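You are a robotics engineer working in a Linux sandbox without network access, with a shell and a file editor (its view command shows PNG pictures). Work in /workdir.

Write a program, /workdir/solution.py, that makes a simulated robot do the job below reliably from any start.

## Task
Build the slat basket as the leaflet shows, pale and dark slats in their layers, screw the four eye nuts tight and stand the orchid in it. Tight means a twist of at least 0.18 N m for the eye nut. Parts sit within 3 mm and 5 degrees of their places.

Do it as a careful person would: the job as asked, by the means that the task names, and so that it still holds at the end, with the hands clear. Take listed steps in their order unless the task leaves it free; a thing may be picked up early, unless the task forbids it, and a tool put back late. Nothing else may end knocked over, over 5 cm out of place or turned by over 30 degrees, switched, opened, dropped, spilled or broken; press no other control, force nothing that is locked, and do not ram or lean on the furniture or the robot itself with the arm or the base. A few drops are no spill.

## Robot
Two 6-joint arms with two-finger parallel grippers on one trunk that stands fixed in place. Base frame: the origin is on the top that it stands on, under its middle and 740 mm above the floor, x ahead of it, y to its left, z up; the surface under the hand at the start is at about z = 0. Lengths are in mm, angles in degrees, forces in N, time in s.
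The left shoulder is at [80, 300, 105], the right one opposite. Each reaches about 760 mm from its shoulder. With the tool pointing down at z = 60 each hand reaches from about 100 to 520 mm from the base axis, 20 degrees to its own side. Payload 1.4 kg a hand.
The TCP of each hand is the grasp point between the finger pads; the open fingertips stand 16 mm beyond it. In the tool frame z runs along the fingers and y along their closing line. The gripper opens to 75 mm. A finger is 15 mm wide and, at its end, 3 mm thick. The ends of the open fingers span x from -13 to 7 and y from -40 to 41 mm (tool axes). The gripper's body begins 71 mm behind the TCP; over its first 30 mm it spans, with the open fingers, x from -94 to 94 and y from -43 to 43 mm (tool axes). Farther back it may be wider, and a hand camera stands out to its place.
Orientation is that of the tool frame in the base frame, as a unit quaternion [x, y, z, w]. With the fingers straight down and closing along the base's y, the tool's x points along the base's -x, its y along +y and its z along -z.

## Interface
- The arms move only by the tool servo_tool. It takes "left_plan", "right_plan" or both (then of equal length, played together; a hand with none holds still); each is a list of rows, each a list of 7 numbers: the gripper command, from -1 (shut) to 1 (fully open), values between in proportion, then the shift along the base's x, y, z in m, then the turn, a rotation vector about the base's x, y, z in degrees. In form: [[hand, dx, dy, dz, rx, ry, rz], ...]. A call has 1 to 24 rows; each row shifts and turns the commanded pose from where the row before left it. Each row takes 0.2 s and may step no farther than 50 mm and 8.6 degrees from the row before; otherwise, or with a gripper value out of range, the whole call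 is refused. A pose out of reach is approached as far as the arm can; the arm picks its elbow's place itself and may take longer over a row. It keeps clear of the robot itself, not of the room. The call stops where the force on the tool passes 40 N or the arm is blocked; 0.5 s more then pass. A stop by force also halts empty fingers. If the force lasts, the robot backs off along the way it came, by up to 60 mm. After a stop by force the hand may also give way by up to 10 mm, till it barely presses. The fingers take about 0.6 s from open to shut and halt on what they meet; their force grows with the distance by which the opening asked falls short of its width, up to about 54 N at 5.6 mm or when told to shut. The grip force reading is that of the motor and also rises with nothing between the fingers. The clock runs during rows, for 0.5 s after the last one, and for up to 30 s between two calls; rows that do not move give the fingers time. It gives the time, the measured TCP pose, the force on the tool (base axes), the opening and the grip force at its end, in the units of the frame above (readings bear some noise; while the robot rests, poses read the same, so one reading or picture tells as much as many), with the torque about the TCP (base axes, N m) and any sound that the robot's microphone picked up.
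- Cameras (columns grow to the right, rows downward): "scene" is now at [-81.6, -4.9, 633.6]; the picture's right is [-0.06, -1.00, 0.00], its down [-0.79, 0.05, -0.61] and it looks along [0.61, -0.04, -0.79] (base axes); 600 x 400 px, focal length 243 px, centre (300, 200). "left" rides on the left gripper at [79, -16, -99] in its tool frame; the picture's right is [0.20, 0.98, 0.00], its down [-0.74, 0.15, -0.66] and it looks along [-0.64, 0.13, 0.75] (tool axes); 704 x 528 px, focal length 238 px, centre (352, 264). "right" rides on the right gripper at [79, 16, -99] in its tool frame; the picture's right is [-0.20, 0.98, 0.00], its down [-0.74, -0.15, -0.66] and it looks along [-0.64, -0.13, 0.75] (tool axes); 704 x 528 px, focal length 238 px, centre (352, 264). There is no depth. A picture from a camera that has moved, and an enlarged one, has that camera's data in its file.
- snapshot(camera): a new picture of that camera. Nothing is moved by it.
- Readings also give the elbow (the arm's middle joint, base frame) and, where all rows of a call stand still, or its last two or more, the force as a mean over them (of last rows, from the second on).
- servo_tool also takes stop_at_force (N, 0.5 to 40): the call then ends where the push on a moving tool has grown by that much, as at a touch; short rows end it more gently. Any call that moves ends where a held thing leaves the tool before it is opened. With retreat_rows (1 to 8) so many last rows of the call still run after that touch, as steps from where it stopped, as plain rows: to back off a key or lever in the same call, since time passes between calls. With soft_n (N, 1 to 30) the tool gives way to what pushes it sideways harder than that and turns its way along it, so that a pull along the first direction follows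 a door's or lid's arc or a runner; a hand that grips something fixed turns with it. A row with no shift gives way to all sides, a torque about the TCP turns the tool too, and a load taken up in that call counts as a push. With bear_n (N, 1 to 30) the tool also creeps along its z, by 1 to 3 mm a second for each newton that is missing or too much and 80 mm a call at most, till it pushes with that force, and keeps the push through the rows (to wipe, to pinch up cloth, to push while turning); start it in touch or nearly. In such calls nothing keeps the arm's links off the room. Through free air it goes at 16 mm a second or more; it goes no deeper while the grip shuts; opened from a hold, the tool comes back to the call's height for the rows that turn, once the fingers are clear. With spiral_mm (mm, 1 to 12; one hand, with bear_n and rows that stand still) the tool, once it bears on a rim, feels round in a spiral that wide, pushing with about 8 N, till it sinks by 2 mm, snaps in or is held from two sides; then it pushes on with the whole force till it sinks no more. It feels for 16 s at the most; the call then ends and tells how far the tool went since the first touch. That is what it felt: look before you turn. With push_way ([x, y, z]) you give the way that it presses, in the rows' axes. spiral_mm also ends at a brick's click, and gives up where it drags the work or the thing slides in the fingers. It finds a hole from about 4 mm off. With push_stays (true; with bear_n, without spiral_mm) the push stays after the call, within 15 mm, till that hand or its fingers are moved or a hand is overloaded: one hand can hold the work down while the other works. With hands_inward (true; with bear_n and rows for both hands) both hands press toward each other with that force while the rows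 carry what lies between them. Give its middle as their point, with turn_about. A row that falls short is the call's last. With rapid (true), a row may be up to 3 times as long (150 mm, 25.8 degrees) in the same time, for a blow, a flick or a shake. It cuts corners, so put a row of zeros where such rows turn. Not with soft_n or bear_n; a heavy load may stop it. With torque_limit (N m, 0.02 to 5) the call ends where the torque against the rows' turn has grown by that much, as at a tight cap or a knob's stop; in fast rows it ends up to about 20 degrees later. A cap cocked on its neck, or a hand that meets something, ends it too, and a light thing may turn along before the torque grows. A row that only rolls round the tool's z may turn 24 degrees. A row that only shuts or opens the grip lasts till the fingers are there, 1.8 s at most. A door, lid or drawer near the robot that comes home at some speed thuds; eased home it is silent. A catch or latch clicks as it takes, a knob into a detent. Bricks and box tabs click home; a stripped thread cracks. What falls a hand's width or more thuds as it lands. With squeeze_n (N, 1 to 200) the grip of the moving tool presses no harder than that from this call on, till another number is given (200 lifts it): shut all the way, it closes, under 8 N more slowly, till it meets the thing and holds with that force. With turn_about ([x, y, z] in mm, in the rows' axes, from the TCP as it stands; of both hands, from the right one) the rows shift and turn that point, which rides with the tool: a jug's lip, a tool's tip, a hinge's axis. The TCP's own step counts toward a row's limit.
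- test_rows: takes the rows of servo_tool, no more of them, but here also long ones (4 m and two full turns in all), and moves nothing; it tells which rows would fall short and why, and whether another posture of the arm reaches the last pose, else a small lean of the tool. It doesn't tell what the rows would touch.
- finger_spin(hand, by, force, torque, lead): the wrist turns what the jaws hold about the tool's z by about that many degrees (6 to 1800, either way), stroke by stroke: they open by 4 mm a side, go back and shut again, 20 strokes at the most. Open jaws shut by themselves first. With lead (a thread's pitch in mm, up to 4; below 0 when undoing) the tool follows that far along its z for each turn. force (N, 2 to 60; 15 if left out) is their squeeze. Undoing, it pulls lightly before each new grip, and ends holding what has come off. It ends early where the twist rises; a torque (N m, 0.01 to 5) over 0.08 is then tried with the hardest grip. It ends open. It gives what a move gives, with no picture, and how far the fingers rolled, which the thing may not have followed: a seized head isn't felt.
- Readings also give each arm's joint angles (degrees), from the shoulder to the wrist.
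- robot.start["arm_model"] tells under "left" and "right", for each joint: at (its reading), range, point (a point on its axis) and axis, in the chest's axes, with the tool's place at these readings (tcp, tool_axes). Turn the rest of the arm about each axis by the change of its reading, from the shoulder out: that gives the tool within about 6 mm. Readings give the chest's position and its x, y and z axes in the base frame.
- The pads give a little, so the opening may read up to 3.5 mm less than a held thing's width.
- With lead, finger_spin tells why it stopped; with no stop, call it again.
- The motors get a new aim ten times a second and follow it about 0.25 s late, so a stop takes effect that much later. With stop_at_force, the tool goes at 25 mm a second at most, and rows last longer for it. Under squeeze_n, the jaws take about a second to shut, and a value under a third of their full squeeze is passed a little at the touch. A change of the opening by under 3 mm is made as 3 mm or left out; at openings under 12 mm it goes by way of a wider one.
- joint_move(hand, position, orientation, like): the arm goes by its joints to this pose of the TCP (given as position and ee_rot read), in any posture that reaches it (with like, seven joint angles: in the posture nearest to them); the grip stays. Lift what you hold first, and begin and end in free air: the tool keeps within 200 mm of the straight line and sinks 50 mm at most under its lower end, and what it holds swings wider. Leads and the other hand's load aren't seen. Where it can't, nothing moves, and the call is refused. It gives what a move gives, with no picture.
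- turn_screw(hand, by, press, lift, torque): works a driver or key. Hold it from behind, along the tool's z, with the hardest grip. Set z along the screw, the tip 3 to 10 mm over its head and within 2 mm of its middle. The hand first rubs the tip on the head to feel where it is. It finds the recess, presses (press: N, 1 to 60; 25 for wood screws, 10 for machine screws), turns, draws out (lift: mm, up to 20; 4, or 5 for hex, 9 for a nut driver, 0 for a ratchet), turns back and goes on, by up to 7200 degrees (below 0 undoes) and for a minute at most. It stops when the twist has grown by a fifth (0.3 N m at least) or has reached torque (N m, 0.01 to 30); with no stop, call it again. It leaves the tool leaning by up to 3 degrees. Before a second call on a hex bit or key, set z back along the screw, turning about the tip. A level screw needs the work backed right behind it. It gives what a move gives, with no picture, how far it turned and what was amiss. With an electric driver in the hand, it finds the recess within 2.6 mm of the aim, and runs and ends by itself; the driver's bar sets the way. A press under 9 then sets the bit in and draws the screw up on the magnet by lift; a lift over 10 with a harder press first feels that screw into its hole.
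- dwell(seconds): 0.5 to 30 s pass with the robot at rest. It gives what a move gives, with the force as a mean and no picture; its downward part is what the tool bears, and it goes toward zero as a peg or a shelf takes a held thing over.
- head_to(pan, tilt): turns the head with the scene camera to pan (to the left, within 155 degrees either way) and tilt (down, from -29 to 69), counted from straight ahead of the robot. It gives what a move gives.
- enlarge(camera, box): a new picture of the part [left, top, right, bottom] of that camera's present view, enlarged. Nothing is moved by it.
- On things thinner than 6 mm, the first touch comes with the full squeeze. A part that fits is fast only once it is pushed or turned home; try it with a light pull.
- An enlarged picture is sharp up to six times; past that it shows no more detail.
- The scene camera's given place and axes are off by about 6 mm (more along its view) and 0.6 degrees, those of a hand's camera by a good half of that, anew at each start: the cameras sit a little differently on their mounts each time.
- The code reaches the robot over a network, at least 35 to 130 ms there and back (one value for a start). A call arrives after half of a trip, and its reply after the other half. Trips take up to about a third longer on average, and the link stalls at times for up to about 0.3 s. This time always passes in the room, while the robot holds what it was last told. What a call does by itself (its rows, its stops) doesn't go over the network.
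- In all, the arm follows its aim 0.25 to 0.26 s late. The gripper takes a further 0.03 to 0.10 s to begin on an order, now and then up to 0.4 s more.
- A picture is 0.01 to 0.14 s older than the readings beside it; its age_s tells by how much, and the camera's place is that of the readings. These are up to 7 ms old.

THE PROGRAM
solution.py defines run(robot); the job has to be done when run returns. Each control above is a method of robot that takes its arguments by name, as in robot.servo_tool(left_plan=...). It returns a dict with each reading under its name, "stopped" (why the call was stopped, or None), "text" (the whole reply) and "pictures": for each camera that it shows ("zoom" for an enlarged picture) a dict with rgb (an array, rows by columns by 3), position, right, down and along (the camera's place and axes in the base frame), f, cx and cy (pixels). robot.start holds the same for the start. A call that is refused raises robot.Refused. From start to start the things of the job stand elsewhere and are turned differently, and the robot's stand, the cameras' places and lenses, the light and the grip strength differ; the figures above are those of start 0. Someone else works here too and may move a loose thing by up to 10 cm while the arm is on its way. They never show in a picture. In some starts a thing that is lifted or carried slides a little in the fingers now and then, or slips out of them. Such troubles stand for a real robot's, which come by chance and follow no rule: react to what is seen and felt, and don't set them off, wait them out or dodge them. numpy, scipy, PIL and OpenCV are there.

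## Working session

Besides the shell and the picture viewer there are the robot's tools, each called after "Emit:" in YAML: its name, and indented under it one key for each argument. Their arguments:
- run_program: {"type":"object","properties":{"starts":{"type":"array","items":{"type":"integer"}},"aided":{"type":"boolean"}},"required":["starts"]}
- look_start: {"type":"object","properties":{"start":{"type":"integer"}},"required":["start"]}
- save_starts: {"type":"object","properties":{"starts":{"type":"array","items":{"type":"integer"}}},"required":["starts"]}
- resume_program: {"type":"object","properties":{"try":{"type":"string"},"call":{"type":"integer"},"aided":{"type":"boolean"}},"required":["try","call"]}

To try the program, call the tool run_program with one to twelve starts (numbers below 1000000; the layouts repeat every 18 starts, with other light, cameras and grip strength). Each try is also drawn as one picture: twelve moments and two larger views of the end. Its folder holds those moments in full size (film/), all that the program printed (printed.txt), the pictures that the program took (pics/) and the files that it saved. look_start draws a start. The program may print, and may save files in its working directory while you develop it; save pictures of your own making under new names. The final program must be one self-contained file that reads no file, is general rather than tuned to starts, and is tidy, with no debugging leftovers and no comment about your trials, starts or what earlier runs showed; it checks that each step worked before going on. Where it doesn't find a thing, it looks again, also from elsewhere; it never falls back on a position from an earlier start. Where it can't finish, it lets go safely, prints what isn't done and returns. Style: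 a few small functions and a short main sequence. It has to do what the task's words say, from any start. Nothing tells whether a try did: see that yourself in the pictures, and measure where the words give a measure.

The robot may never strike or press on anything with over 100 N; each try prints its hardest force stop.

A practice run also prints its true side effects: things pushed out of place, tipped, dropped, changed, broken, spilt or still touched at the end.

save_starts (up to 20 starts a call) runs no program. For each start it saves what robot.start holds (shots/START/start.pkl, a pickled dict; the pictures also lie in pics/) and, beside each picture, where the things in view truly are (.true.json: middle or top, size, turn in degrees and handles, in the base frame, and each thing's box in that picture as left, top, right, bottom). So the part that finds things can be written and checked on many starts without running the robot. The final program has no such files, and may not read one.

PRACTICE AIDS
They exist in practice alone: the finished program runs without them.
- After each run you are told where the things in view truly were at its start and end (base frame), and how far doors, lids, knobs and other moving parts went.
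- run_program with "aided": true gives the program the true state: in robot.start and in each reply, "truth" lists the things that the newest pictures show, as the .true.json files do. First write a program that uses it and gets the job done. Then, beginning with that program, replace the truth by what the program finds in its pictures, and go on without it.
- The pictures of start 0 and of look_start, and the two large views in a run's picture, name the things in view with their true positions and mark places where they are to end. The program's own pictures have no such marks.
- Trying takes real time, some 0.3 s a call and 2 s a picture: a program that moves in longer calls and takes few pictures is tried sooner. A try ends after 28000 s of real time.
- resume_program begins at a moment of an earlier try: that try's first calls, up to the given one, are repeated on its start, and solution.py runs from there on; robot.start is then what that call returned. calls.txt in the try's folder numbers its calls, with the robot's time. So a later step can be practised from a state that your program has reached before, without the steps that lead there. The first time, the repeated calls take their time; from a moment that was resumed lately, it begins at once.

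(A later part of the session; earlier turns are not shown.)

Emit:
run_program:
  starts: [3000,3001,3002,3003,3004,3005,3006,3007,3008,3009,3010,3011]

```text
start 3000: the program ran to its end; ended at 2778 s after 1306 calls; force stops 0; side effects: none; picture: runs/048_start3000/film.png
truly, at the start (base frame, mm): pale slat middle [337.0, 155.0, 7.0], turned 170.0 degrees; pale slat middle [323.0, 105.0, 7.0], turned 1.0 degrees; pale slat middle [410.0, 374.0, 7.0], turned 155.0 degrees; pale slat middle [323.0, 205.0, 7.0], turned -1.0 degrees; dark slat middle [250.0, -250.0, 7.0], turned 16.0 degrees; dark slat middle [266.0, -315.0, 7.0], turned 3.0 degrees; dark slat middle [283.0, -367.0, 7.0], turned 2.0 degrees; dark slat middle [315.0, -409.0, 7.0], turned -2.0 degrees; pale slat middle [425.0, 264.0, 7.0], turned -8.0 degrees; pale slat middle [192.0, 298.0, 7.0], turned 49.0 degrees; pale slat middle [465.0, 135.0, 7.0], turned -93.0 degrees; pale slat middle [215.0, 34.0, 7.0], turned 18.0 degrees; dark slat middle [327.0, -550.0, 7.0], turned 92.0 degrees; dark slat middle [440.0, -357.0, 7.0], turned -80.0 degrees; basket orchid middle [656.0, -400.0, 72.0], turned -66.0 degrees; eye nut middle [191.0, -161.0, 7.0], turned 20.0 degrees
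truly, at the end (base frame, mm): pale slat middle [440.0, -105.0, 44.0], turned 89.0 degrees; pale slat middle [380.0, -44.0, 30.0], turned -1.0 degrees; pale slat middle [441.0, -105.0, 100.0], turned 89.0 degrees; pale slat middle [317.0, -104.0, 44.0], turned -91.0 degrees; dark slat middle [379.0, -44.0, 114.0], turned -1.0 degrees; dark slat middle [376.0, -167.0, 114.0], turned -1.0 degrees; dark slat middle [378.0, -167.0, 58.0], turned -1.0 degrees; dark slat middle [440.0, -107.0, 72.0], turned 89.0 degrees; pale slat middle [379.0, -43.0, 86.0], turned -1.0 degrees; pale slat middle [317.0, -105.0, 100.0], turned -91.0 degrees; pale slat middle [377.0, -168.0, 86.0], turned 179.0 degrees; pale slat middle [378.0, -168.0, 30.0], turned -1.0 degrees; dark slat middle [378.0, -43.0, 58.0], turned 179.0 degrees; dark slat middle [316.0, -105.0, 72.0], turned 89.0 degrees; basket orchid middle [379.0, -103.0, 108.0], turned 89.0 degrees; eye nut middle [315.0, -166.0, 140.0], turned 29.0 degrees
Trouble: the right arm was stopped: stopped in row 5 (right hand): the held thing left the tool; the commanded pose is now the measured one

start 3001: the program ran to its end; ended at 2446 s after 1193 calls; force stops 0; side effects: none; picture: runs/048_start3001/film.png
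truly, at the start (base frame, mm): pale slat middle [505.0, -135.0, 7.0], turned 103.0 degrees; pale slat middle [132.0, -89.0, 7.0], turned 16.0 degrees; pale slat middle [344.0, 56.0, 7.0], turned 19.0 degrees; pale slat middle [375.0, 279.0, 7.0], turned 19.0 degrees; dark slat middle [211.0, -251.0, 7.0], turned -103.0 degrees; dark slat middle [304.0, -397.0, 7.0], turned 58.0 degrees; dark slat middle [240.0, -656.0, 7.0], turned -146.0 degrees; dark slat middle [318.0, -523.0, 7.0], turned -6.0 degrees; pale slat middle [222.0, 155.0, 7.0], turned 16.0 degrees; pale slat middle [457.0, 216.0, 7.0], turned -2.0 degrees; pale slat middle [466.0, 98.0, 7.0], turned 97.0 degrees; pale slat middle [536.0, 101.0, 7.0], turned -88.0 degrees; dark slat middle [323.0, -565.0, 7.0], turned 0.0 degrees; dark slat middle [514.0, -374.0, 7.0], turned -84.0 degrees; basket orchid middle [610.0, -476.0, 72.0], turned -7.0 degrees; eye nut middle [576.0, -581.0, 7.0], turned -1.0 degrees
truly, at the end (base frame, mm): pale slat middle [379.0, -143.0, 30.0], turned -1.0 degrees; pale slat middle [377.0, -268.0, 30.0], turned -1.0 degrees; pale slat middle [440.0, -207.0, 44.0], turned 89.0 degrees; pale slat middle [440.0, -207.0, 100.0], turned -91.0 degrees; dark slat middle [440.0, -207.0, 72.0], turned -91.0 degrees; dark slat middle [376.0, -268.0, 58.0], turned -1.0 degrees; dark slat middle [377.0, -268.0, 114.0], turned -1.0 degrees; dark slat middle [378.0, -143.0, 58.0], turned -1.0 degrees; pale slat middle [317.0, -204.0, 44.0], turned 89.0 degrees; pale slat middle [380.0, -144.0, 86.0], turned 179.0 degrees; pale slat middle [377.0, -268.0, 86.0], turned -1.0 degrees; pale slat middle [317.0, -205.0, 100.0], turned -91.0 degrees; dark slat middle [316.0, -205.0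, 72.0], turned 89.0 degrees; dark slat middle [379.0, -144.0, 114.0], turned -1.0 degrees; basket orchid middle [380.0, -202.0, 108.0], turned 87.0 degrees; eye nut middle [441.0, -144.0, 140.0], turned 75.0 degrees

start 3002: the program ran to its end; ended at 2553 s after 1218 calls; force stops 0; side effects: none; picture: runs/048_start3002/film.png
truly, at the start (base frame, mm): pale slat middle [276.0, 43.0, 7.0], turned 18.0 degrees; pale slat middle [327.0, 112.0, 7.0], turned -2.0 degrees; pale slat middle [322.0, 160.0, 7.0], turned -4.0 degrees; pale slat middle [241.0, 231.0, 7.0], turned -166.0 degrees; dark slat middle [320.0, -239.0, 7.0], turned 7.0 degrees; dark slat middle [236.0, -295.0, 7.0], turned 10.0 degrees; dark slat middle [336.0, -357.0, 7.0], turned -1.0 degrees; dark slat middle [225.0, -409.0, 7.0], turned 12.0 degrees; pale slat middle [479.0, 349.0, 7.0], turned -54.0 degrees; pale slat middle [259.0, 323.0, 7.0], turned -2.0 degrees; pale slat middle [451.0, 135.0, 7.0], turned -92.0 degrees; pale slat middle [507.0, 142.0, 7.0], turned 79.0 degrees; dark slat middle [281.0, -533.0, 7.0], turned -120.0 degrees; dark slat middle [460.0, -332.0, 7.0], turned -76.0 degrees; basket orchid middle [548.0, -388.0, 72.0], turned -168.0 degrees; eye nut middle [482.0, 24.0, 7.0], turned -134.0 degrees
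truly, at the end (base frame, mm): pale slat middle [378.0, -167.0, 30.0], turned -1.0 degrees; pale slat middle [380.0, -43.0, 30.0], turned -1.0 degrees; pale slat middle [441.0, -106.0, 44.0], turned 89.0 degrees; pale slat middle [378.0, -167.0, 86.0], turned 179.0 degrees; dark slat middle [316.0, -105.0, 72.0], turned 89.0 degrees; dark slat middle [377.0, -43.0, 114.0], turned -1.0 degrees; dark slat middle [379.0, -44.0, 58.0], turned -1.0 degrees; dark slat middle [378.0, -168.0, 58.0], turned -1.0 degrees; pale slat middle [379.0, -42.0, 86.0], turned -1.0 degrees; pale slat middle [440.0, -106.0, 100.0], turned -91.0 degrees; pale slat middle [316.0, -103.0, 44.0], turned -90.0 degrees; pale slat middle [316.0, -105.0, 100.0], turned 89.0 degrees; dark slat middle [439.0, -106.0, 72.0], turned 89.0 degrees; dark slat middle [377.0, -168.0, 114.0], turned 179.0 degrees; basket orchid middle [378.0, -107.0, 108.0], turned -90.0 degrees; eye nut middle [440.0, -43.0, 140.0], turned 70.0 degrees

start 3003: the program ran to its end; ended at 2538 s after 1215 calls; force stops 0; side effects: none; picture: runs/048_start3003/film.png
truly, at the start (base frame, mm): pale slat middle [273.0, 5.0, 7.0], turned 0.0 degrees; pale slat middle [243.0, 63.0, 7.0], turned -8.0 degrees; pale slat middle [203.0, 136.0, 7.0], turned -174.0 degrees; pale slat middle [144.0, -108.0, 7.0], turned 114.0 degrees; dark slat middle [230.0, -304.0, 7.0], turned 11.0 degrees; dark slat middle [371.0, -636.0, 7.0], turned -97.0 degrees; dark slat middle [287.0, -410.0, 7.0], turned 1.0 degrees; dark slat middle [259.0, -362.0, 7.0], turned 6.0 degrees; pale slat middle [220.0, 211.0, 7.0], turned -11.0 degrees; pale slat middle [240.0, 346.0, 7.0], turned -135.0 degrees; pale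 slat middle [379.0, 114.0, 7.0], turned -86.0 degrees; pale slat middle [456.0, 167.0, 7.0], turned 104.0 degrees; dark slat middle [140.0, -575.0, 7.0], turned 168.0 degrees; dark slat middle [420.0, -345.0, 7.0], turned -88.0 degrees; basket orchid middle [475.0, -532.0, 72.0], turned -6.0 degrees; eye nut middle [492.0, -599.0, 7.0], turned 96.0 degrees
truly, at the end (base frame, mm): pale slat middle [329.0, -94.0, 30.0], turned -1.0 degrees; pale slat middle [391.0, -156.0, 44.0], turned 89.0 degrees; pale slat middle [266.0, -155.0, 44.0], turned -91.0 degrees; pale slat middle [328.0, -218.0, 30.0], turned -1.0 degrees; dark slat middle [330.0, -94.0, 114.0], turned -1.0 degrees; dark slat middle [391.0, -157.0, 72.0], turned 89.0 degrees; dark slat middle [327.0, -217.0, 58.0], turned -1.0 degrees; dark slat middle [328.0, -217.0, 114.0], turned -1.0 degrees; pale slat middle [267.0, -155.0, 100.0], turned -91.0 degrees; pale slat middle [390.0, -157.0, 100.0], turned 89.0 degrees; pale slat middle [328.0, -217.0, 86.0], turned 179.0 degrees; pale slat middle [330.0, -94.0, 86.0], turned 179.0 degrees; dark slat middle [330.0, -94.0, 58.0], turned 179.0 degrees; dark slat middle [267.0, -155.0, 72.0], turned 89.0 degrees; basket orchid middle [330.0, -152.0, 108.0], turned 89.0 degrees; eye nut middle [389.0, -218.0, 140.0], turned 96.0 degrees

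start 3004: the program ran to its end; ended at 2182 s after 1104 calls; force stops 0; side effects: none; picture: runs/048_start3004/film.png
truly, at the start (base frame, mm): pale slat middle [254.0, 35.0, 7.0], turned 11.0 degrees; pale slat middle [284.0, 102.0, 7.0], turned 10.0 degrees; pale slat middle [273.0, 174.0, 7.0], turned -1.0 degrees; pale slat middle [453.0, 310.0, 7.0], turned -175.0 degrees; dark slat middle [331.0, -283.0, 7.0], turned -159.0 degrees; dark slat middle [178.0, -129.0, 7.0], turned 91.0 degrees; dark slat middle [287.0, -372.0, 7.0], turned -3.0 degrees; dark slat middle [399.0, -446.0, 7.0], turned 0.0 degrees; pale slat middle [266.0, 302.0, 7.0], turned -16.0 degrees; pale slat middle [366.0, 247.0, 7.0], turned 179.0 degrees; pale slat middle [449.0, 123.0, 7.0], turned -91.0 degrees; pale slat middle [497.0, 69.0, 7.0], turned -87.0 degrees; dark slat middle [312.0, -609.0, 7.0], turned -12.0 degrees; dark slat middle [461.0, -327.0, 7.0], turned -105.0 degrees; basket orchid middle [549.0, -528.0, 72.0], turned -172.0 degrees; eye nut middle [536.0, -381.0, 7.0], turned -35.0 degrees
truly, at the end (base frame, mm): pale slat middle [377.0, -168.0, 30.0], turned -1.0 degrees; pale slat middle [379.0, -44.0, 30.0], turned 0.0 degrees; pale slat middle [441.0, -107.0, 44.0], turned 89.0 degrees; pale slat middle [379.0, -43.0, 86.0], turned 179.0 degrees; dark slat middle [440.0, -107.0, 72.0], turned -91.0 degrees; dark slat middle [377.0, -168.0, 58.0], turned -1.0 degrees; dark slat middle [380.0, -44.0, 58.0], turned -1.0 degrees; dark slat middle [317.0, -105.0, 72.0], turned 89.0 degrees; pale slat middle [317.0, -105.0, 100.0], turned -91.0 degrees; pale slat middle [378.0, -168.0, 86.0], turned -1.0 degrees; pale slat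 middle [317.0, -104.0, 44.0], turned -91.0 degrees; pale slat middle [440.0, -106.0, 100.0], turned -91.0 degrees; dark slat middle [378.0, -168.0, 114.0], turned -1.0 degrees; dark slat middle [380.0, -44.0, 114.0], turned 179.0 degrees; basket orchid middle [378.0, -109.0, 108.0], turned -90.0 degrees; eye nut middle [439.0, -168.0, 140.0], turned 101.0 degrees

start 3005: the program ran to its end; ended at 2758 s after 1294 calls; force stops 0; side effects: none; picture: runs/048_start3005/film.png
truly, at the start (base frame, mm): pale slat middle [502.0, 277.0, 7.0], turned 74.0 degrees; pale slat middle [178.0, 9.0, 7.0], turned -104.0 degrees; pale slat middle [296.0, 93.0, 7.0], turned -55.0 degrees; pale slat middle [242.0, 396.0, 7.0], turned 21.0 degrees; dark slat middle [275.0, -234.0, 7.0], turned -2.0 degrees; dark slat middle [315.0, -303.0, 7.0], turned -15.0 degrees; dark slat middle [264.0, -368.0, 7.0], turned 6.0 degrees; dark slat middle [301.0, -433.0, 7.0], turned -1.0 degrees; pale slat middle [205.0, 205.0, 7.0], turned -10.0 degrees; pale slat middle [340.0, 326.0, 7.0], turned 4.0 degrees; pale slat middle [396.0, 173.0, 7.0], turned -82.0 degrees; pale slat middle [505.0, -1.0, 7.0], turned 102.0 degrees; dark slat middle [217.0, -558.0, 7.0], turned 99.0 degrees; dark slat middle [428.0, -340.0, 7.0], turned -90.0 degrees; basket orchid middle [535.0, -407.0, 72.0], turned -17.0 degrees; eye nut middle [642.0, -406.0, 7.0], turned -126.0 degrees
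truly, at the end (base frame, mm): pale slat middle [378.0, -168.0, 86.0], turned 179.0 degrees; pale slat middle [378.0, -168.0, 30.0], turned 179.0 degrees; pale slat middle [379.0, -44.0, 30.0], turned 179.0 degrees; pale slat middle [379.0, -43.0, 86.0], turned -1.0 degrees; dark slat middle [379.0, -44.0, 114.0], turned -1.0 degrees; dark slat middle [380.0, -44.0, 58.0], turned -1.0 degrees; dark slat middle [378.0, -168.0, 58.0], turned -1.0 degrees; dark slat middle [441.0, -107.0, 72.0], turned 89.0 degrees; pale slat middle [317.0, -105.0, 100.0], turned -91.0 degrees; pale slat middle [316.0, -104.0, 44.0], turned -90.0 degrees; pale slat middle [440.0, -107.0, 100.0], turned -91.0 degrees; pale slat middle [440.0, -106.0, 44.0], turned 90.0 degrees; dark slat middle [317.0, -105.0, 72.0], turned -91.0 degrees; dark slat middle [378.0, -168.0, 114.0], turned 179.0 degrees; basket orchid middle [379.0, -102.0, 108.0], turned 87.0 degrees; eye nut middle [441.0, -44.0, 140.0], turned 89.0 degrees
Trouble: no eye nut can be gripped
Trouble: no eye nut can be gripped

start 3006: the program ran to its end; ended at 2411 s after 1161 calls; force stops 0; side effects: none; picture: runs/048_start3006/film.png
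truly, at the start (base frame, mm): pale slat middle [278.0, 14.0, 7.0], turned 4.0 degrees; pale slat middle [362.0, 109.0, 7.0], turned -6.0 degrees; pale slat middle [331.0, 155.0, 7.0], turned 2.0 degrees; pale slat middle [302.0, 203.0, 7.0], turned 179.0 degrees; dark slat middle [182.0, -151.0, 7.0], turned -82.0 degrees; dark slat middle [311.0, -293.0, 7.0], turned -9.0 degrees; dark slat middle [298.0, -364.0, 7.0], turned -5.0 degrees; dark slat middle [266.0, -424.0, 7.0], turned -5.0 degrees; pale slat middle [270.0, 254.0, 7.0], turned 10.0 degrees; pale slat middle [363.0, 314.0, 7.0], turned -3.0 degrees; pale slat middle [426.0, 399.0, 7.0], turned 1.0 degrees; pale slat middle [511.0, 158.0, 7.0], turned -101.0 degrees; dark slat middle [262.0, -506.0, 7.0], turned 178.0 degrees; dark slat middle [472.0, -551.0, 7.0], turned 10.0 degrees; basket orchid middle [612.0, -359.0, 72.0], turned -1.0 degrees; eye nut middle [539.0, -442.0, 7.0], turned 162.0 degrees
truly, at the end (base frame, mm): pale slat middle [440.0, -105.0, 44.0], turned -91.0 degrees; pale slat middle [376.0, -167.0, 30.0], turned -1.0 degrees; pale slat middle [380.0, -42.0, 30.0], turned -1.0 degrees; pale slat middle [316.0, -103.0, 44.0], turned 89.0 degrees; dark slat middle [377.0, -167.0, 58.0], turned 179.0 degrees; dark slat middle [440.0, -107.0, 72.0], turned 89.0 degrees; dark slat middle [316.0, -105.0, 72.0], turned 89.0 degrees; dark slat middle [379.0, -44.0, 58.0], turned -1.0 degrees; pale slat middle [377.0, -167.0, 86.0], turned 179.0 degrees; pale slat middle [379.0, -43.0, 86.0], turned -1.0 degrees; pale slat middle [439.0, -105.0, 100.0], turned -91.0 degrees; pale slat middle [315.0, -103.0, 100.0], turned -91.0 degrees; dark slat middle [376.0, -167.0, 114.0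], turned 179.0 degrees; dark slat middle [379.0, -43.0, 113.0], turned -1.0 degrees; basket orchid middle [377.0, -101.0, 108.0], turned 92.0 degrees; eye nut middle [441.0, -44.0, 140.0], turned 80.0 degrees
Trouble: the right arm was stopped: stopped in row 8 (right hand): the held thing left the tool; the commanded pose is now the measured one

start 3007: the program ran to its end; ended at 2325 s after 1145 calls; force stops 0; side effects: none; picture: runs/048_start3007/film.png
truly, at the start (base frame, mm): pale slat middle [531.0, 204.0, 7.0], turned -87.0 degrees; pale slat middle [310.0, 37.0, 7.0], turned -10.0 degrees; pale slat middle [218.0, 139.0, 7.0], turned -5.0 degrees; pale slat middle [290.0, 91.0, 7.0], turned 1.0 degrees; dark slat middle [249.0, -279.0, 7.0], turned -22.0 degrees; dark slat middle [517.0, -356.0, 7.0], turned 94.0 degrees; dark slat middle [308.0, -351.0, 7.0], turned -2.0 degrees; dark slat middle [235.0, -408.0, 7.0], turned -168.0 degrees; pale slat middle [327.0, 272.0, 7.0], turned 2.0 degrees; pale slat middle [480.0, 312.0, 7.0], turned -83.0 degrees; pale slat middle [470.0, 117.0, 7.0], turned -84.0 degrees; pale slat middle [389.0, 398.0, 7.0], turned -63.0 degrees; dark slat middle [339.0, -464.0, 7.0], turned 3.0 degrees; dark slat middle [316.0, -566.0, 7.0], turned 144.0 degrees; basket orchid middle [450.0, -543.0, 72.0], turned -100.0 degrees; eye nut middle [383.0, -231.0, 7.0], turned -87.0 degrees
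truly, at the end (base frame, mm): pale slat middle [439.0, -107.0, 100.0], turned -91.0 degrees; pale slat middle [378.0, -167.0, 30.0], turned -1.0 degrees; pale slat middle [440.0, -107.0, 44.0], turned 89.0 degrees; pale slat middle [379.0, -43.0, 30.0], turned -1.0 degrees; dark slat middle [376.0, -168.0, 58.0], turned -1.0 degrees; dark slat middle [378.0, -44.0, 114.0], turned 179.0 degrees; dark slat middle [439.0, -107.0, 72.0], turned 89.0 degrees; dark slat middle [378.0, -43.0, 58.0], turned 179.0 degrees; pale slat middle [316.0, -104.0, 100.0], turned -91.0 degrees; pale slat middle [376.0, -168.0, 86.0], turned 179.0 degrees; pale slat middle [315.0, -103.0, 44.0], turned -91.0 degrees; pale slat middle [378.0, -43.0, 86.0], turned -1.0 degrees; dark slat middle [316.0, -105.0, 72.0], turned 89.0 degrees; dark slat middle [376.0, -168.0, 114.0], turned 179.0 degrees; basket orchid middle [378.0, -103.0, 108.0], turned 89.0 degrees; eye nut middle [439.0, -168.0, 140.0], turned 105.0 degrees

start 3008: the program ran to its end; ended at 2613 s after 1228 calls; force stops 0; side effects: none; picture: runs/048_start3008/film.png
truly, at the start (base frame, mm): pale slat middle [311.0, -17.0, 7.0], turned 0.0 degrees; pale slat middle [282.0, 68.0, 7.0], turned 2.0 degrees; pale slat middle [307.0, 105.0, 7.0], turned 0.0 degrees; pale slat middle [307.0, 359.0, 7.0], turned 40.0 degrees; dark slat middle [310.0, -368.0, 7.0], turned 3.0 degrees; dark slat middle [348.0, -418.0, 7.0], turned 3.0 degrees; dark slat middle [343.0, -468.0, 7.0], turned 1.0 degrees; pale slat middle [267.0, 193.0, 7.0], turned -13.0 degrees; pale slat middle [239.0, 261.0, 7.0], turned -3.0 degrees; pale slat middle [421.0, 97.0, 7.0], turned -92.0 degrees; pale slat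 middle [473.0, 99.0, 7.0], turned -98.0 degrees; dark slat middle [295.0, -511.0, 7.0], turned -3.0 degrees; dark slat middle [594.0, -549.0, 7.0], turned 93.0 degrees; basket orchid middle [492.0, -514.0, 72.0], turned -10.0 degrees; eye nut middle [404.0, -284.0, 7.0], turned 96.0 degrees; eye nut middle [453.0, -345.0, 7.0], turned 44.0 degrees
truly, at the end (base frame, mm): pale slat middle [377.0, -218.0, 30.0], turned -1.0 degrees; pale slat middle [379.0, -94.0, 30.0], turned -1.0 degrees; pale slat middle [440.0, -157.0, 44.0], turned -91.0 degrees; pale slat middle [440.0, -157.0, 100.0], turned -91.0 degrees; dark slat middle [378.0, -218.0, 58.0], turned -1.0 degrees; dark slat middle [378.0, -94.0, 58.0], turned -1.0 degrees; dark slat middle [316.0, -155.0, 72.0], turned 90.0 degrees; dark slat middle [378.0, -218.0, 114.0], turned -1.0 degrees; pale slat middle [316.0, -155.0, 44.0], turned -90.0 degrees; pale slat middle [317.0, -155.0, 100.0], turned -91.0 degrees; pale slat middle [378.0, -218.0, 86.0], turned 179.0 degrees; pale slat middle [379.0, -93.0, 86.0], turned 0.0 degrees; dark slat middle [440.0, -156.0, 72.0], turned 89.0 degrees; dark slat middle [379.0, -94.0, 114.0], turned 179.0 degrees; basket orchid middle [380.0, -152.0, 108.0], turned 89.0 degrees; eye nut middle [317.0, -92.0, 140.0], turned -156.0 degrees

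start 3009: the program ran to its end; ended at 2397 s after 1159 calls; force stops 0; side effects: none; picture: runs/048_start3009/film.png
truly, at the start (base frame, mm): pale slat middle [244.0, -59.0, 7.0], turned 13.0 degrees; pale slat middle [228.0, 3.0, 7.0], turned -179.0 degrees; pale slat middle [316.0, 40.0, 7.0], turned 0.0 degrees; pale slat middle [308.0, 83.0, 7.0], turned -4.0 degrees; dark slat middle [283.0, -359.0, 7.0], turned 5.0 degrees; dark slat middle [309.0, -413.0, 7.0], turned 4.0 degrees; dark slat middle [307.0, -464.0, 7.0], turned 7.0 degrees; dark slat middle [303.0, -514.0, 7.0], turned -3.0 degrees; pale slat middle [193.0, 145.0, 7.0], turned -5.0 degrees; pale slat middle [256.0, 265.0, 7.0], turned 176.0 degrees; pale slat middle [438.0, 64.0, 7.0], turned 94.0 degrees; pale slat middle [519.0, -30.0, 7.0], turned -91.0 degrees; dark slat middle [270.0, -646.0, 7.0], turned -32.0 degrees; dark slat middle [437.0, -404.0, 7.0], turned 103.0 degrees; basket orchid middle [472.0, -681.0, 72.0], turned -26.0 degrees; eye nut middle [539.0, -579.0, 7.0], turned 139.0 degrees
truly, at the end (base frame, mm): pale slat middle [377.0, -268.0, 30.0], turned -1.0 degrees; pale slat middle [379.0, -144.0, 30.0], turned 179.0 degrees; pale slat middle [440.0, -207.0, 44.0], turned 89.0 degrees; pale slat middle [316.0, -205.0, 44.0], turned 89.0 degrees; dark slat middle [376.0, -268.0, 58.0], turned -1.0 degrees; dark slat middle [378.0, -144.0, 58.0], turned -1.0 degrees; dark slat middle [377.0, -268.0, 114.0], turned -1.0 degrees; dark slat middle [316.0, -205.0, 72.0], turned 89.0 degrees; pale slat middle [376.0, -268.0, 86.0], turned -1.0 degrees; pale slat middle [440.0, -207.0, 100.0], turned 89.0 degrees; pale slat middle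 [378.0, -144.0, 86.0], turned -1.0 degrees; pale slat middle [316.0, -205.0, 100.0], turned -91.0 degrees; dark slat middle [440.0, -207.0, 72.0], turned 89.0 degrees; dark slat middle [379.0, -144.0, 114.0], turned 179.0 degrees; basket orchid middle [377.0, -204.0, 108.0], turned 89.0 degrees; eye nut middle [317.0, -142.0, 140.0], turned -163.0 degrees

start 3010: the program ran to its end; ended at 2628 s after 1249 calls; force stops 0; side effects: none; picture: runs/048_start3010/film.png
truly, at the start (base frame, mm): pale slat middle [287.0, -42.0, 7.0], turned 0.0 degrees; pale slat middle [208.0, 16.0, 7.0], turned 5.0 degrees; pale slat middle [444.0, 165.0, 7.0], turned 101.0 degrees; pale slat middle [299.0, 98.0, 7.0], turned -3.0 degrees; dark slat middle [282.0, -328.0, 7.0], turned -9.0 degrees; dark slat middle [271.0, -394.0, 7.0], turned -5.0 degrees; dark slat middle [301.0, -444.0, 7.0], turned 2.0 degrees; dark slat middle [260.0, -506.0, 7.0], turned 1.0 degrees; pale slat middle [323.0, 184.0, 7.0], turned -16.0 degrees; pale slat middle [118.0, 137.0, 7.0], turned -21.0 degrees; pale slat middle [353.0, -87.0, 7.0], turned -1.0 degrees; pale slat middle [508.0, 66.0, 7.0], turned -83.0 degrees; dark slat middle [206.0, -655.0, 7.0], turned -64.0 degrees; dark slat middle [424.0, -494.0, 7.0], turned 100.0 degrees; basket orchid middle [566.0, -604.0, 72.0], turned -79.0 degrees; eye nut middle [406.0, -678.0, 7.0], turned -16.0 degrees
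truly, at the end (base frame, mm): pale slat middle [376.0, -268.0, 30.0], turned -1.0 degrees; pale slat middle [379.0, -144.0, 30.0], turned -1.0 degrees; pale slat middle [317.0, -205.0, 100.0], turned 89.0 degrees; pale slat middle [316.0, -205.0, 44.0], turned 89.0 degrees; dark slat middle [317.0, -205.0, 72.0], turned 89.0 degrees; dark slat middle [376.0, -268.0, 58.0], turned -1.0 degrees; dark slat middle [379.0, -144.0, 58.0], turned -1.0 degrees; dark slat middle [440.0, -207.0, 72.0], turned 89.0 degrees; pale slat middle [378.0, -144.0, 86.0], turned 179.0 degrees; pale slat middle [377.0, -268.0, 86.0], turned 179.0 degrees; pale slat middle [440.0, -207.0, 44.0], turned -91.0 degrees; pale slat middle [440.0, -207.0, 100.0], turned -91.0 degrees; dark slat middle [378.0, -268.0, 114.0], turned -1.0 degrees; dark slat middle [379.0, -144.0, 114.0], turned 179.0 degrees; basket orchid middle [379.0, -202.0, 108.0], turned 91.0 degrees; eye nut middle [439.0, -268.0, 140.0], turned 90.0 degrees

start 3011: the program ran to its end; ended at 2497 s after 1202 calls; force stops 0; side effects: none; picture: runs/048_start3011/film.png
truly, at the start (base frame, mm): pale slat middle [171.0, -27.0, 7.0], turned -164.0 degrees; pale slat middle [225.0, 110.0, 7.0], turned 6.0 degrees; pale slat middle [300.0, 164.0, 7.0], turned 1.0 degrees; pale slat middle [323.0, 205.0, 7.0], turned -1.0 degrees; dark slat middle [198.0, -226.0, 7.0], turned 0.0 degrees; dark slat middle [207.0, -304.0, 7.0], turned 13.0 degrees; dark slat middle [328.0, -363.0, 7.0], turned -4.0 degrees; dark slat middle [278.0, -539.0, 7.0], turned -154.0 degrees; pale slat middle [155.0, 230.0, 7.0], turned 102.0 degrees; pale slat middle [420.0, 355.0, 7.0], turned 56.0 degrees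; pale slat middle [435.0, 85.0, 7.0], turned 85.0 degrees; pale slat middle [499.0, 170.0, 7.0], turned 96.0 degrees; dark slat middle [234.0, -428.0, 7.0], turned 16.0 degrees; dark slat middle [477.0, -405.0, 7.0], turned 2.0 degrees; basket orchid middle [473.0, -479.0, 72.0], turned -14.0 degrees; eye nut middle [360.0, -416.0, 7.0], turned -9.0 degrees
truly, at the end (base frame, mm): pale slat middle [380.0, -44.0, 30.0], turned 179.0 degrees; pale slat middle [377.0, -168.0, 30.0], turned -1.0 degrees; pale slat middle [440.0, -107.0, 44.0], turned 89.0 degrees; pale slat middle [380.0, -43.0, 86.0], turned -1.0 degrees; dark slat middle [316.0, -105.0, 72.0], turned 89.0 degrees; dark slat middle [378.0, -168.0, 114.0], turned -1.0 degrees; dark slat middle [379.0, -44.0, 58.0], turned -1.0 degrees; dark slat middle [440.0, -107.0, 72.0], turned -91.0 degrees; pale slat middle [377.0, -167.0, 86.0], turned -1.0 degrees; pale slat middle [317.0, -105.0, 100.0], turned -91.0 degrees; pale slat middle [316.0, -104.0, 44.0], turned 89.0 degrees; pale slat middle [440.0, -106.0, 100.0], turned 89.0 degrees; dark slat middle [377.0, -168.0, 58.0], turned -1.0 degrees; dark slat middle [378.0, -44.0, 114.0], turned -1.0 degrees; basket orchid middle [380.0, -102.0, 108.0], turned 88.0 degrees; eye nut middle [317.0, -42.0, 140.0], turned -147.0 degrees
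```

```bash
cd /workdir; cmp solution.py dev/cand_048.py && echo same; cat dev/ends.py; echo ----; cat dev/ends2.py; ls runs/048_start3000 runs/048_start3000/film; for d in runs/048_*; do echo "$d: $(cat $d/printed.txt | cut -c1-140 | tr '\n' '|')"; done
```

```text
same
import sys,glob,os,numpy as np
from PIL import Image,ImageDraw
run=sys.argv[1]; ds=sorted(glob.glob(f'/workdir/runs/{run}_start*'))
W=Image.new('RGB',(4*400,((len(ds)+3)//4)*330))
for k,d in enumerate(ds):
    im=Image.open(sorted(glob.glob(d+'/film/*'))[-1]).convert('RGB')
    a=np.array(im).astype(int); wood=(a[...,0]-a[...,2]>55)&(a[...,0]>a[...,1]); wood[:130]=0; wood[:,:200]=0; wood[:,480:]=0
    v,u=np.nonzero(wood); cu,cv=int(np.median(u)),int(np.median(v))-14
    t=im.crop((cu-72,cv-60,cu+72,cv+59)).resize((400,330),Image.LANCZOS); ImageDraw.Draw(t).text((3,3),os.path.basename(d),fill=(255,255,0))
    W.paste(t,(k%4*400,k//4*330))
W.save('/tmp/ends.png')
----
import sys,glob,os,numpy as np
from PIL import Image,ImageDraw
run=sys.argv[1]; ds=[f'/workdir/runs/{run}_start{s}' for s in sys.argv[2:]]
W=Image.new('RGB',(2*704,((len(ds)+1)//2)*528))
for k,d in enumerate(ds):
    f=sorted(glob.glob(d+'/pics/*.png'),key=lambda f:int(os.path.basename(f).split('_')[0]))[-1]
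    t=Image.open(f).convert('RGB').resize((704,528)); ImageDraw.Draw(t).text((3,3),os.path.basename(d)+' '+os.path.basename(f),fill=(255,255,0))
    W.paste(t,(k%2*704,k//2*528))
W.save('/tmp/ends.png')
runs/048_start3000:
calls.txt
film
film.png
pics
printed.txt
solution.py

runs/048_start3000/film:
00_0s.png
01_57s.png
02_143s.png
03_242s.png
04_383s.png
05_725s.png
06_896s.png
07_1229s.png
08_1516s.png
09_1865s.png
10_2542s.png
11_2778s.png
runs/048_start3000: Trouble: the right arm was stopped: stopped in row 5 (right hand): the held thing left the tool; the commanded pose is now the measured one|
runs/048_start3001: 
runs/048_start3002: 
runs/048_start3003: 
runs/048_start3004: 
runs/048_start3005: Trouble: no eye nut can be gripped|Trouble: no eye nut can be gripped|
runs/048_start3006: Trouble: the right arm was stopped: stopped in row 8 (right hand): the held thing left the tool; the commanded pose is now the measured one|
runs/048_start3007: 
runs/048_start3008: 
runs/048_start3009: 
runs/048_start3010: 
runs/048_start3011: 
```

```bash
cd /workdir; cp solution.py dev/final_048.py; python3 dev/ends2.py 048 3000 3001 3002 3003 3004 3005; cp /tmp/ends.png /tmp/endsA.png; python3 dev/ends2.py 048 3006 3007 3008 3009 3010 3011; cp /tmp/ends.png /tmp/endsB.png; python3 - <<'E'
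import numpy as np
D={3000:([(440,-105),(380,-44),(441,-105),(317,-104),(379,-44),(376,-167),(378,-167),(440,-107),(379,-43),(317,-105),(377,-168),(378,-168),(378,-43),(316,-105)],(379,-103,89)),
3001:([(379,-143),(377,-268),(440,-207),(440,-207),(440,-207),(376,-268),(377,-268),(378,-143),(317,-204),(380,-144),(377,-268),(317,-205),(316,-205),(379,-144)],(380,-202,87)),
3002:([(378,-167),(380,-43),(441,-106),(378,-167),(316,-105),(377,-43),(379,-44),(378,-168),(379,-42),(440,-106),(316,-103),(316,-105),(439,-106),(377,-168)],(378,-107,-90)),
3003:([(329,-94),(391,-156),(266,-155),(328,-218),(330,-94),(391,-157),(327,-217),(328,-217),(267,-155),(390,-157),(328,-217),(330,-94),(330,-94),(267,-155)],(330,-152,89)),
3004:([(377,-168),(379,-44),(441,-107),(379,-43),(440,-107),(377,-168),(380,-44),(317,-105),(317,-105),(378,-168),(317,-104),(440,-106),(378,-168),(380,-44)],(378,-109,-90)),
3005:([(378,-168),(378,-168),(379,-44),(379,-43),(379,-44),(380,-44),(378,-168),(441,-107),(317,-105),(316,-104),(440,-107),(440,-106),(317,-105),(378,-168)],(379,-102,87)),
3006:([(440,-105),(376,-167),(380,-42),(316,-103),(377,-167),(440,-107),(316,-105),(379,-44),(377,-167),(379,-43),(439,-105),(315,-103),(376,-167),(379,-43)],(377,-101,92)),
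3007:([(439,-107),(378,-167),(440,-107),(379,-43),(376,-168),(378,-44),(439,-107),(378,-43),(316,-104),(376,-168),(315,-103),(378,-43),(316,-105),(376,-168)],(378,-103,89)),
3008:([(377,-218),(379,-94),(440,-157),(440,-157),(378,-218),(378,-94),(316,-155),(378,-218),(316,-155),(317,-155),(378,-218),(379,-93),(440,-156),(379,-94)],(380,-152,89)),
3009:([(377,-268),(379,-144),(440,-207),(316,-205),(376,-268),(378,-144),(377,-268),(316,-205),(376,-268),(440,-207),(378,-144),(316,-205),(440,-207),(379,-144)],(377,-204,89)),
3010:([(376,-268),(379,-144),(317,-205),(316,-205),(317,-205),(376,-268),(379,-144),(440,-207),(378,-144),(377,-268),(440,-207),(440,-207),(378,-268),(379,-144)],(379,-202,91)),
3011:([(380,-44),(377,-168),(440,-107),(380,-43),(316,-105),(378,-168),(379,-44),(440,-107),(377,-167),(317,-105),(316,-104),(440,-106),(377,-168),(378,-44)],(380,-102,88))}
for s,(P,(x,y,a)) in D.items():
    P=np.array(P,float); c=P.mean(0); a_=np.radians(a)
    pot=np.array([x,y])-3*np.array([np.cos(a_),np.sin(a_)])
    r=np.radians(-1); places=c+62*np.array([[np.cos(r+k*np.pi/2),np.sin(r+k*np.pi/2)] for k in range(4)])
    worst=np.linalg.norm(P[:,None]-places,axis=-1).min(1).max()
    print(s,'basket',c.round(1),'worst slat %.1f'%worst,'pot off',(pot-c).round(1),'%.1f'%np.linalg.norm(pot-c),'yaw off',(a-89+90)%180-90)
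E
```

```text
3000 basket [ 378.3 -105.4] worst slat 1.6 pot off [ 0.7 -0.6] 0.9 yaw off 0
3001 basket [ 378.1 -205.8] worst slat 1.4 pot off [1.8 0.8] 1.9 yaw off -2
3002 basket [ 378.1 -105.2] worst slat 2.2 pot off [-0.1  1.2] 1.2 yaw off 1
3003 basket [ 328.7 -155.7] worst slat 0.9 pot off [1.2 0.7] 1.4 yaw off 0
3004 basket [ 378.6 -105.8] worst slat 1.0 pot off [-0.6 -0.2] 0.6 yaw off 1
3005 basket [ 378.6 -105.8] worst slat 1.0 pot off [0.3 0.8] 0.8 yaw off -2
3006 basket [ 377.8 -104.9] worst slat 1.4 pot off [-0.7  0.9] 1.1 yaw off 3
3007 basket [ 377.4 -105.5] worst slat 1.7 pot off [ 0.5 -0.5] 0.7 yaw off 0
3008 basket [ 378.2 -155.9] worst slat 1.3 pot off [1.7 0.9] 1.9 yaw off 0
3009 basket [ 377.7 -206. ] worst slat 0.8 pot off [-0.8 -1. ] 1.3 yaw off 0
3010 basket [ 378. -206.] worst slat 1.1 pot off [1.1 1. ] 1.5 yaw off 2
3011 basket [ 378.2 -105.7] worst slat 1.3 pot off [1.7 0.7] 1.8 yaw off -1
```

View /tmp/endsA.png

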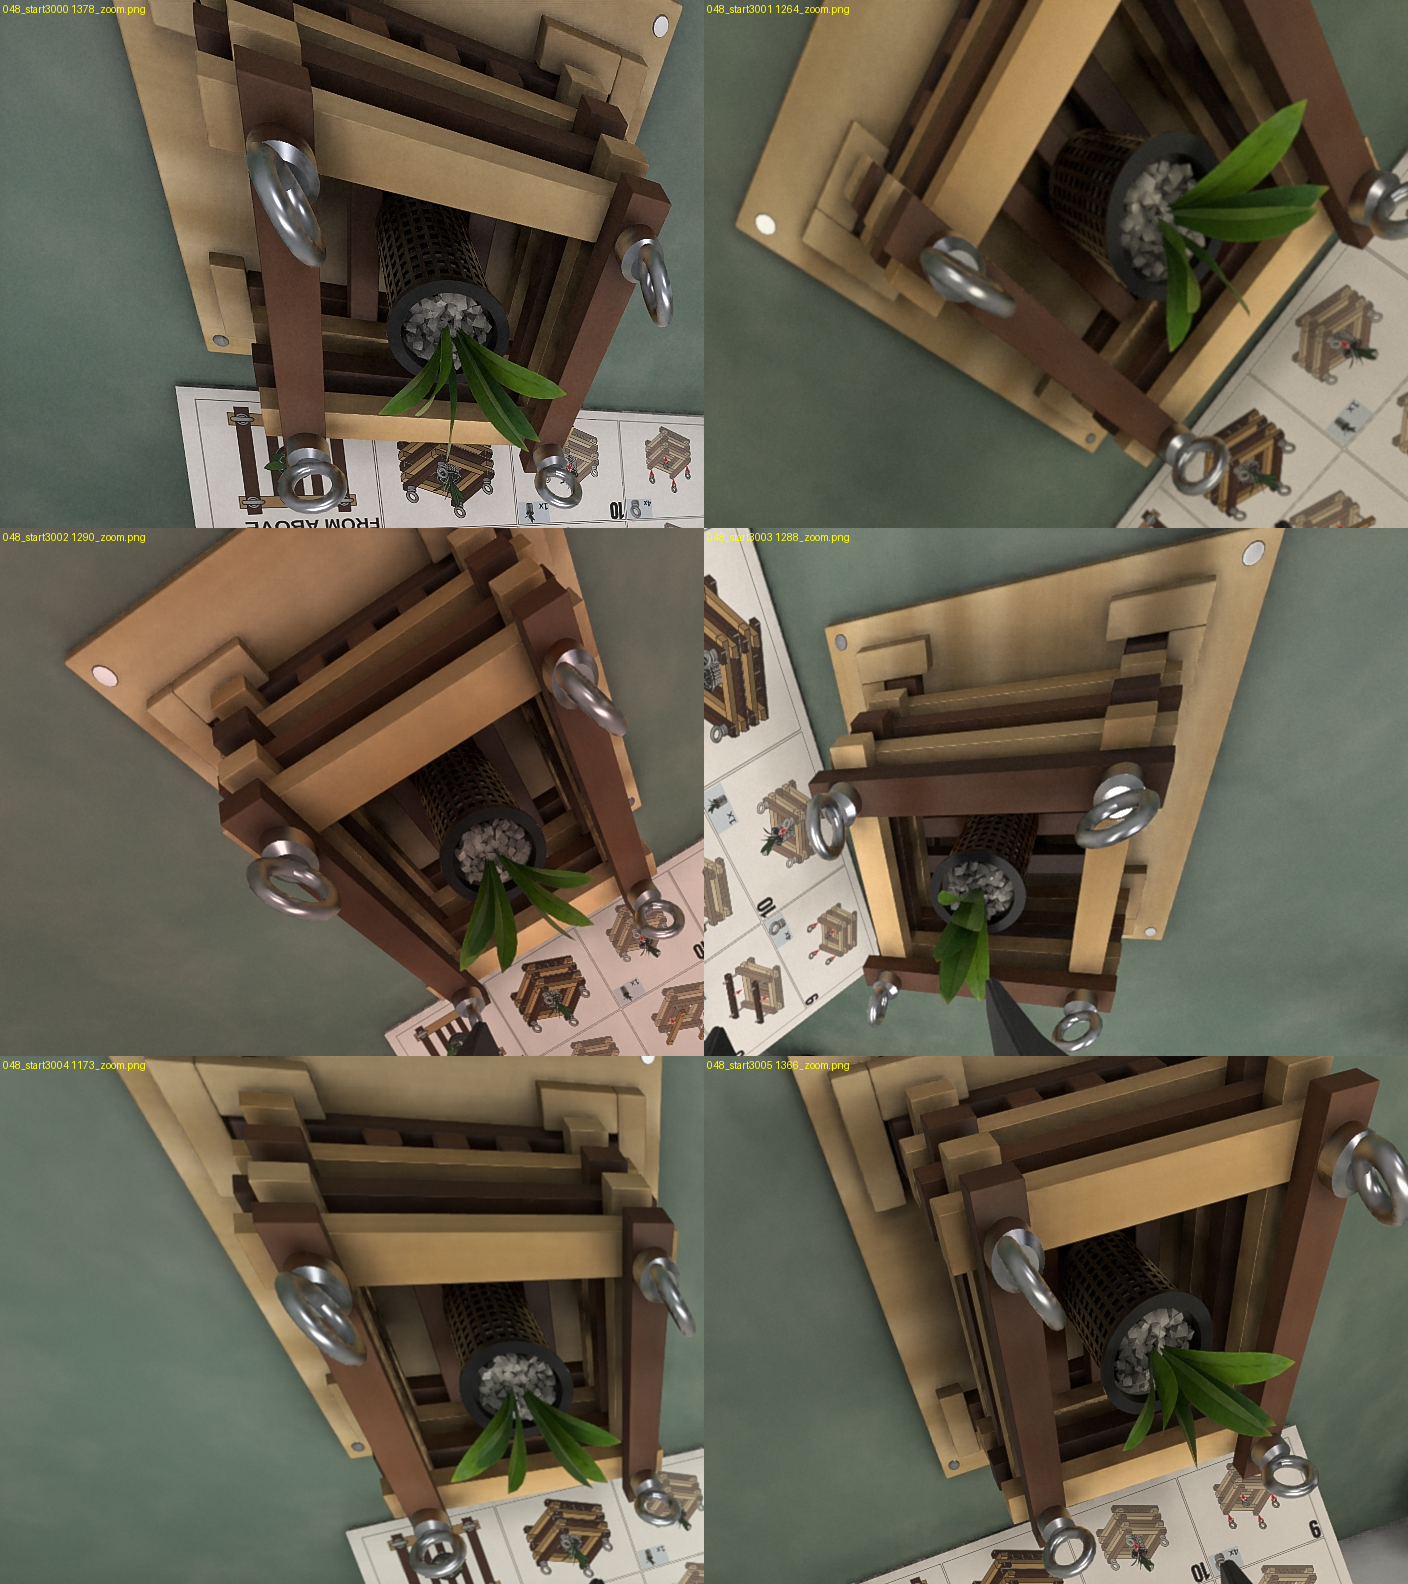

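View /tmp/endsB.png

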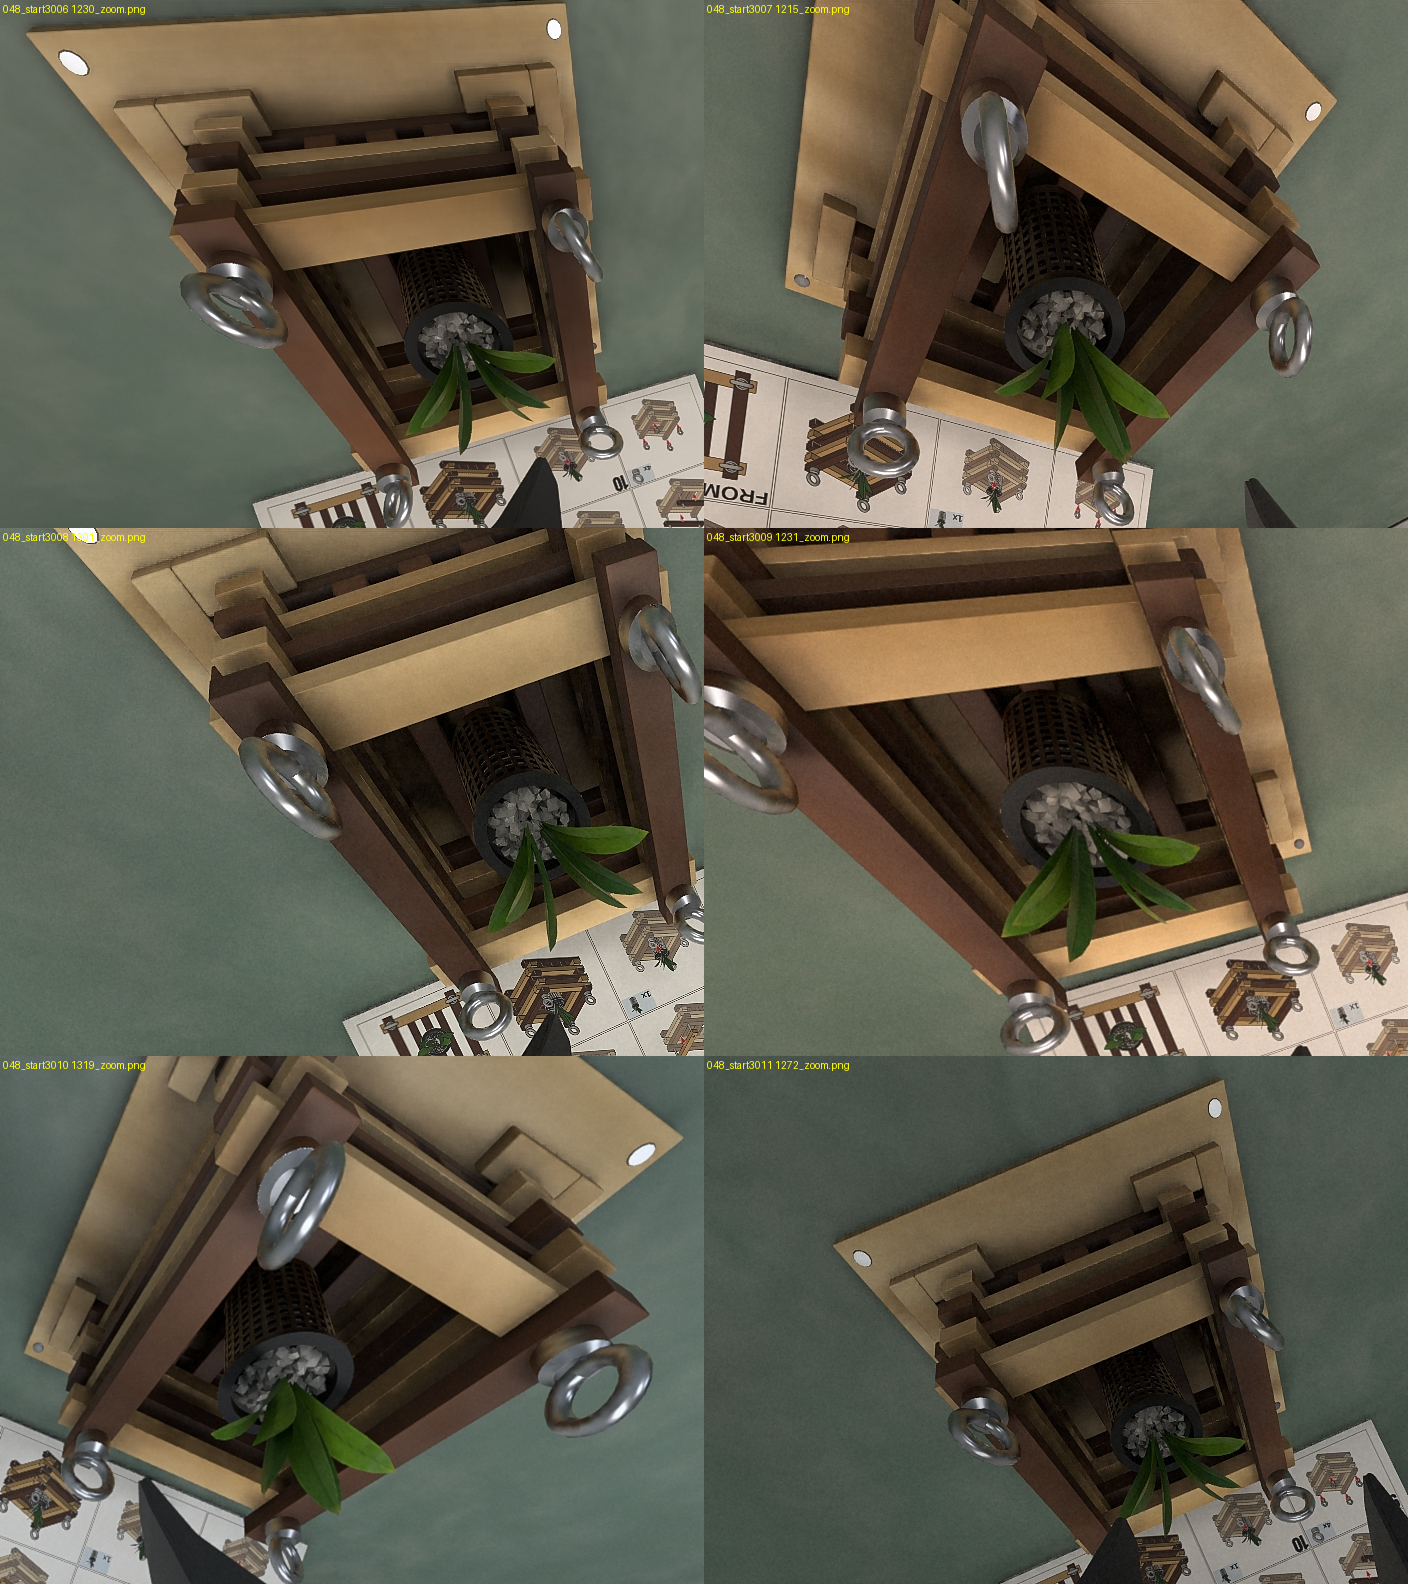

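```bash
cd /workdir; python3 dev/ends.py 048; for s in 3000 3005 3006; do echo $s; grep -n -i "left the tool\|stopped\|thud" runs/048_start$s/calls.txt | head -5; done; head -3 runs/048_start3000/calls.txt
```

```text
3000
3005
3006
1 1.3 s servo_tool
2 3.3 s servo_tool
3 5.2 s servo_tool
```

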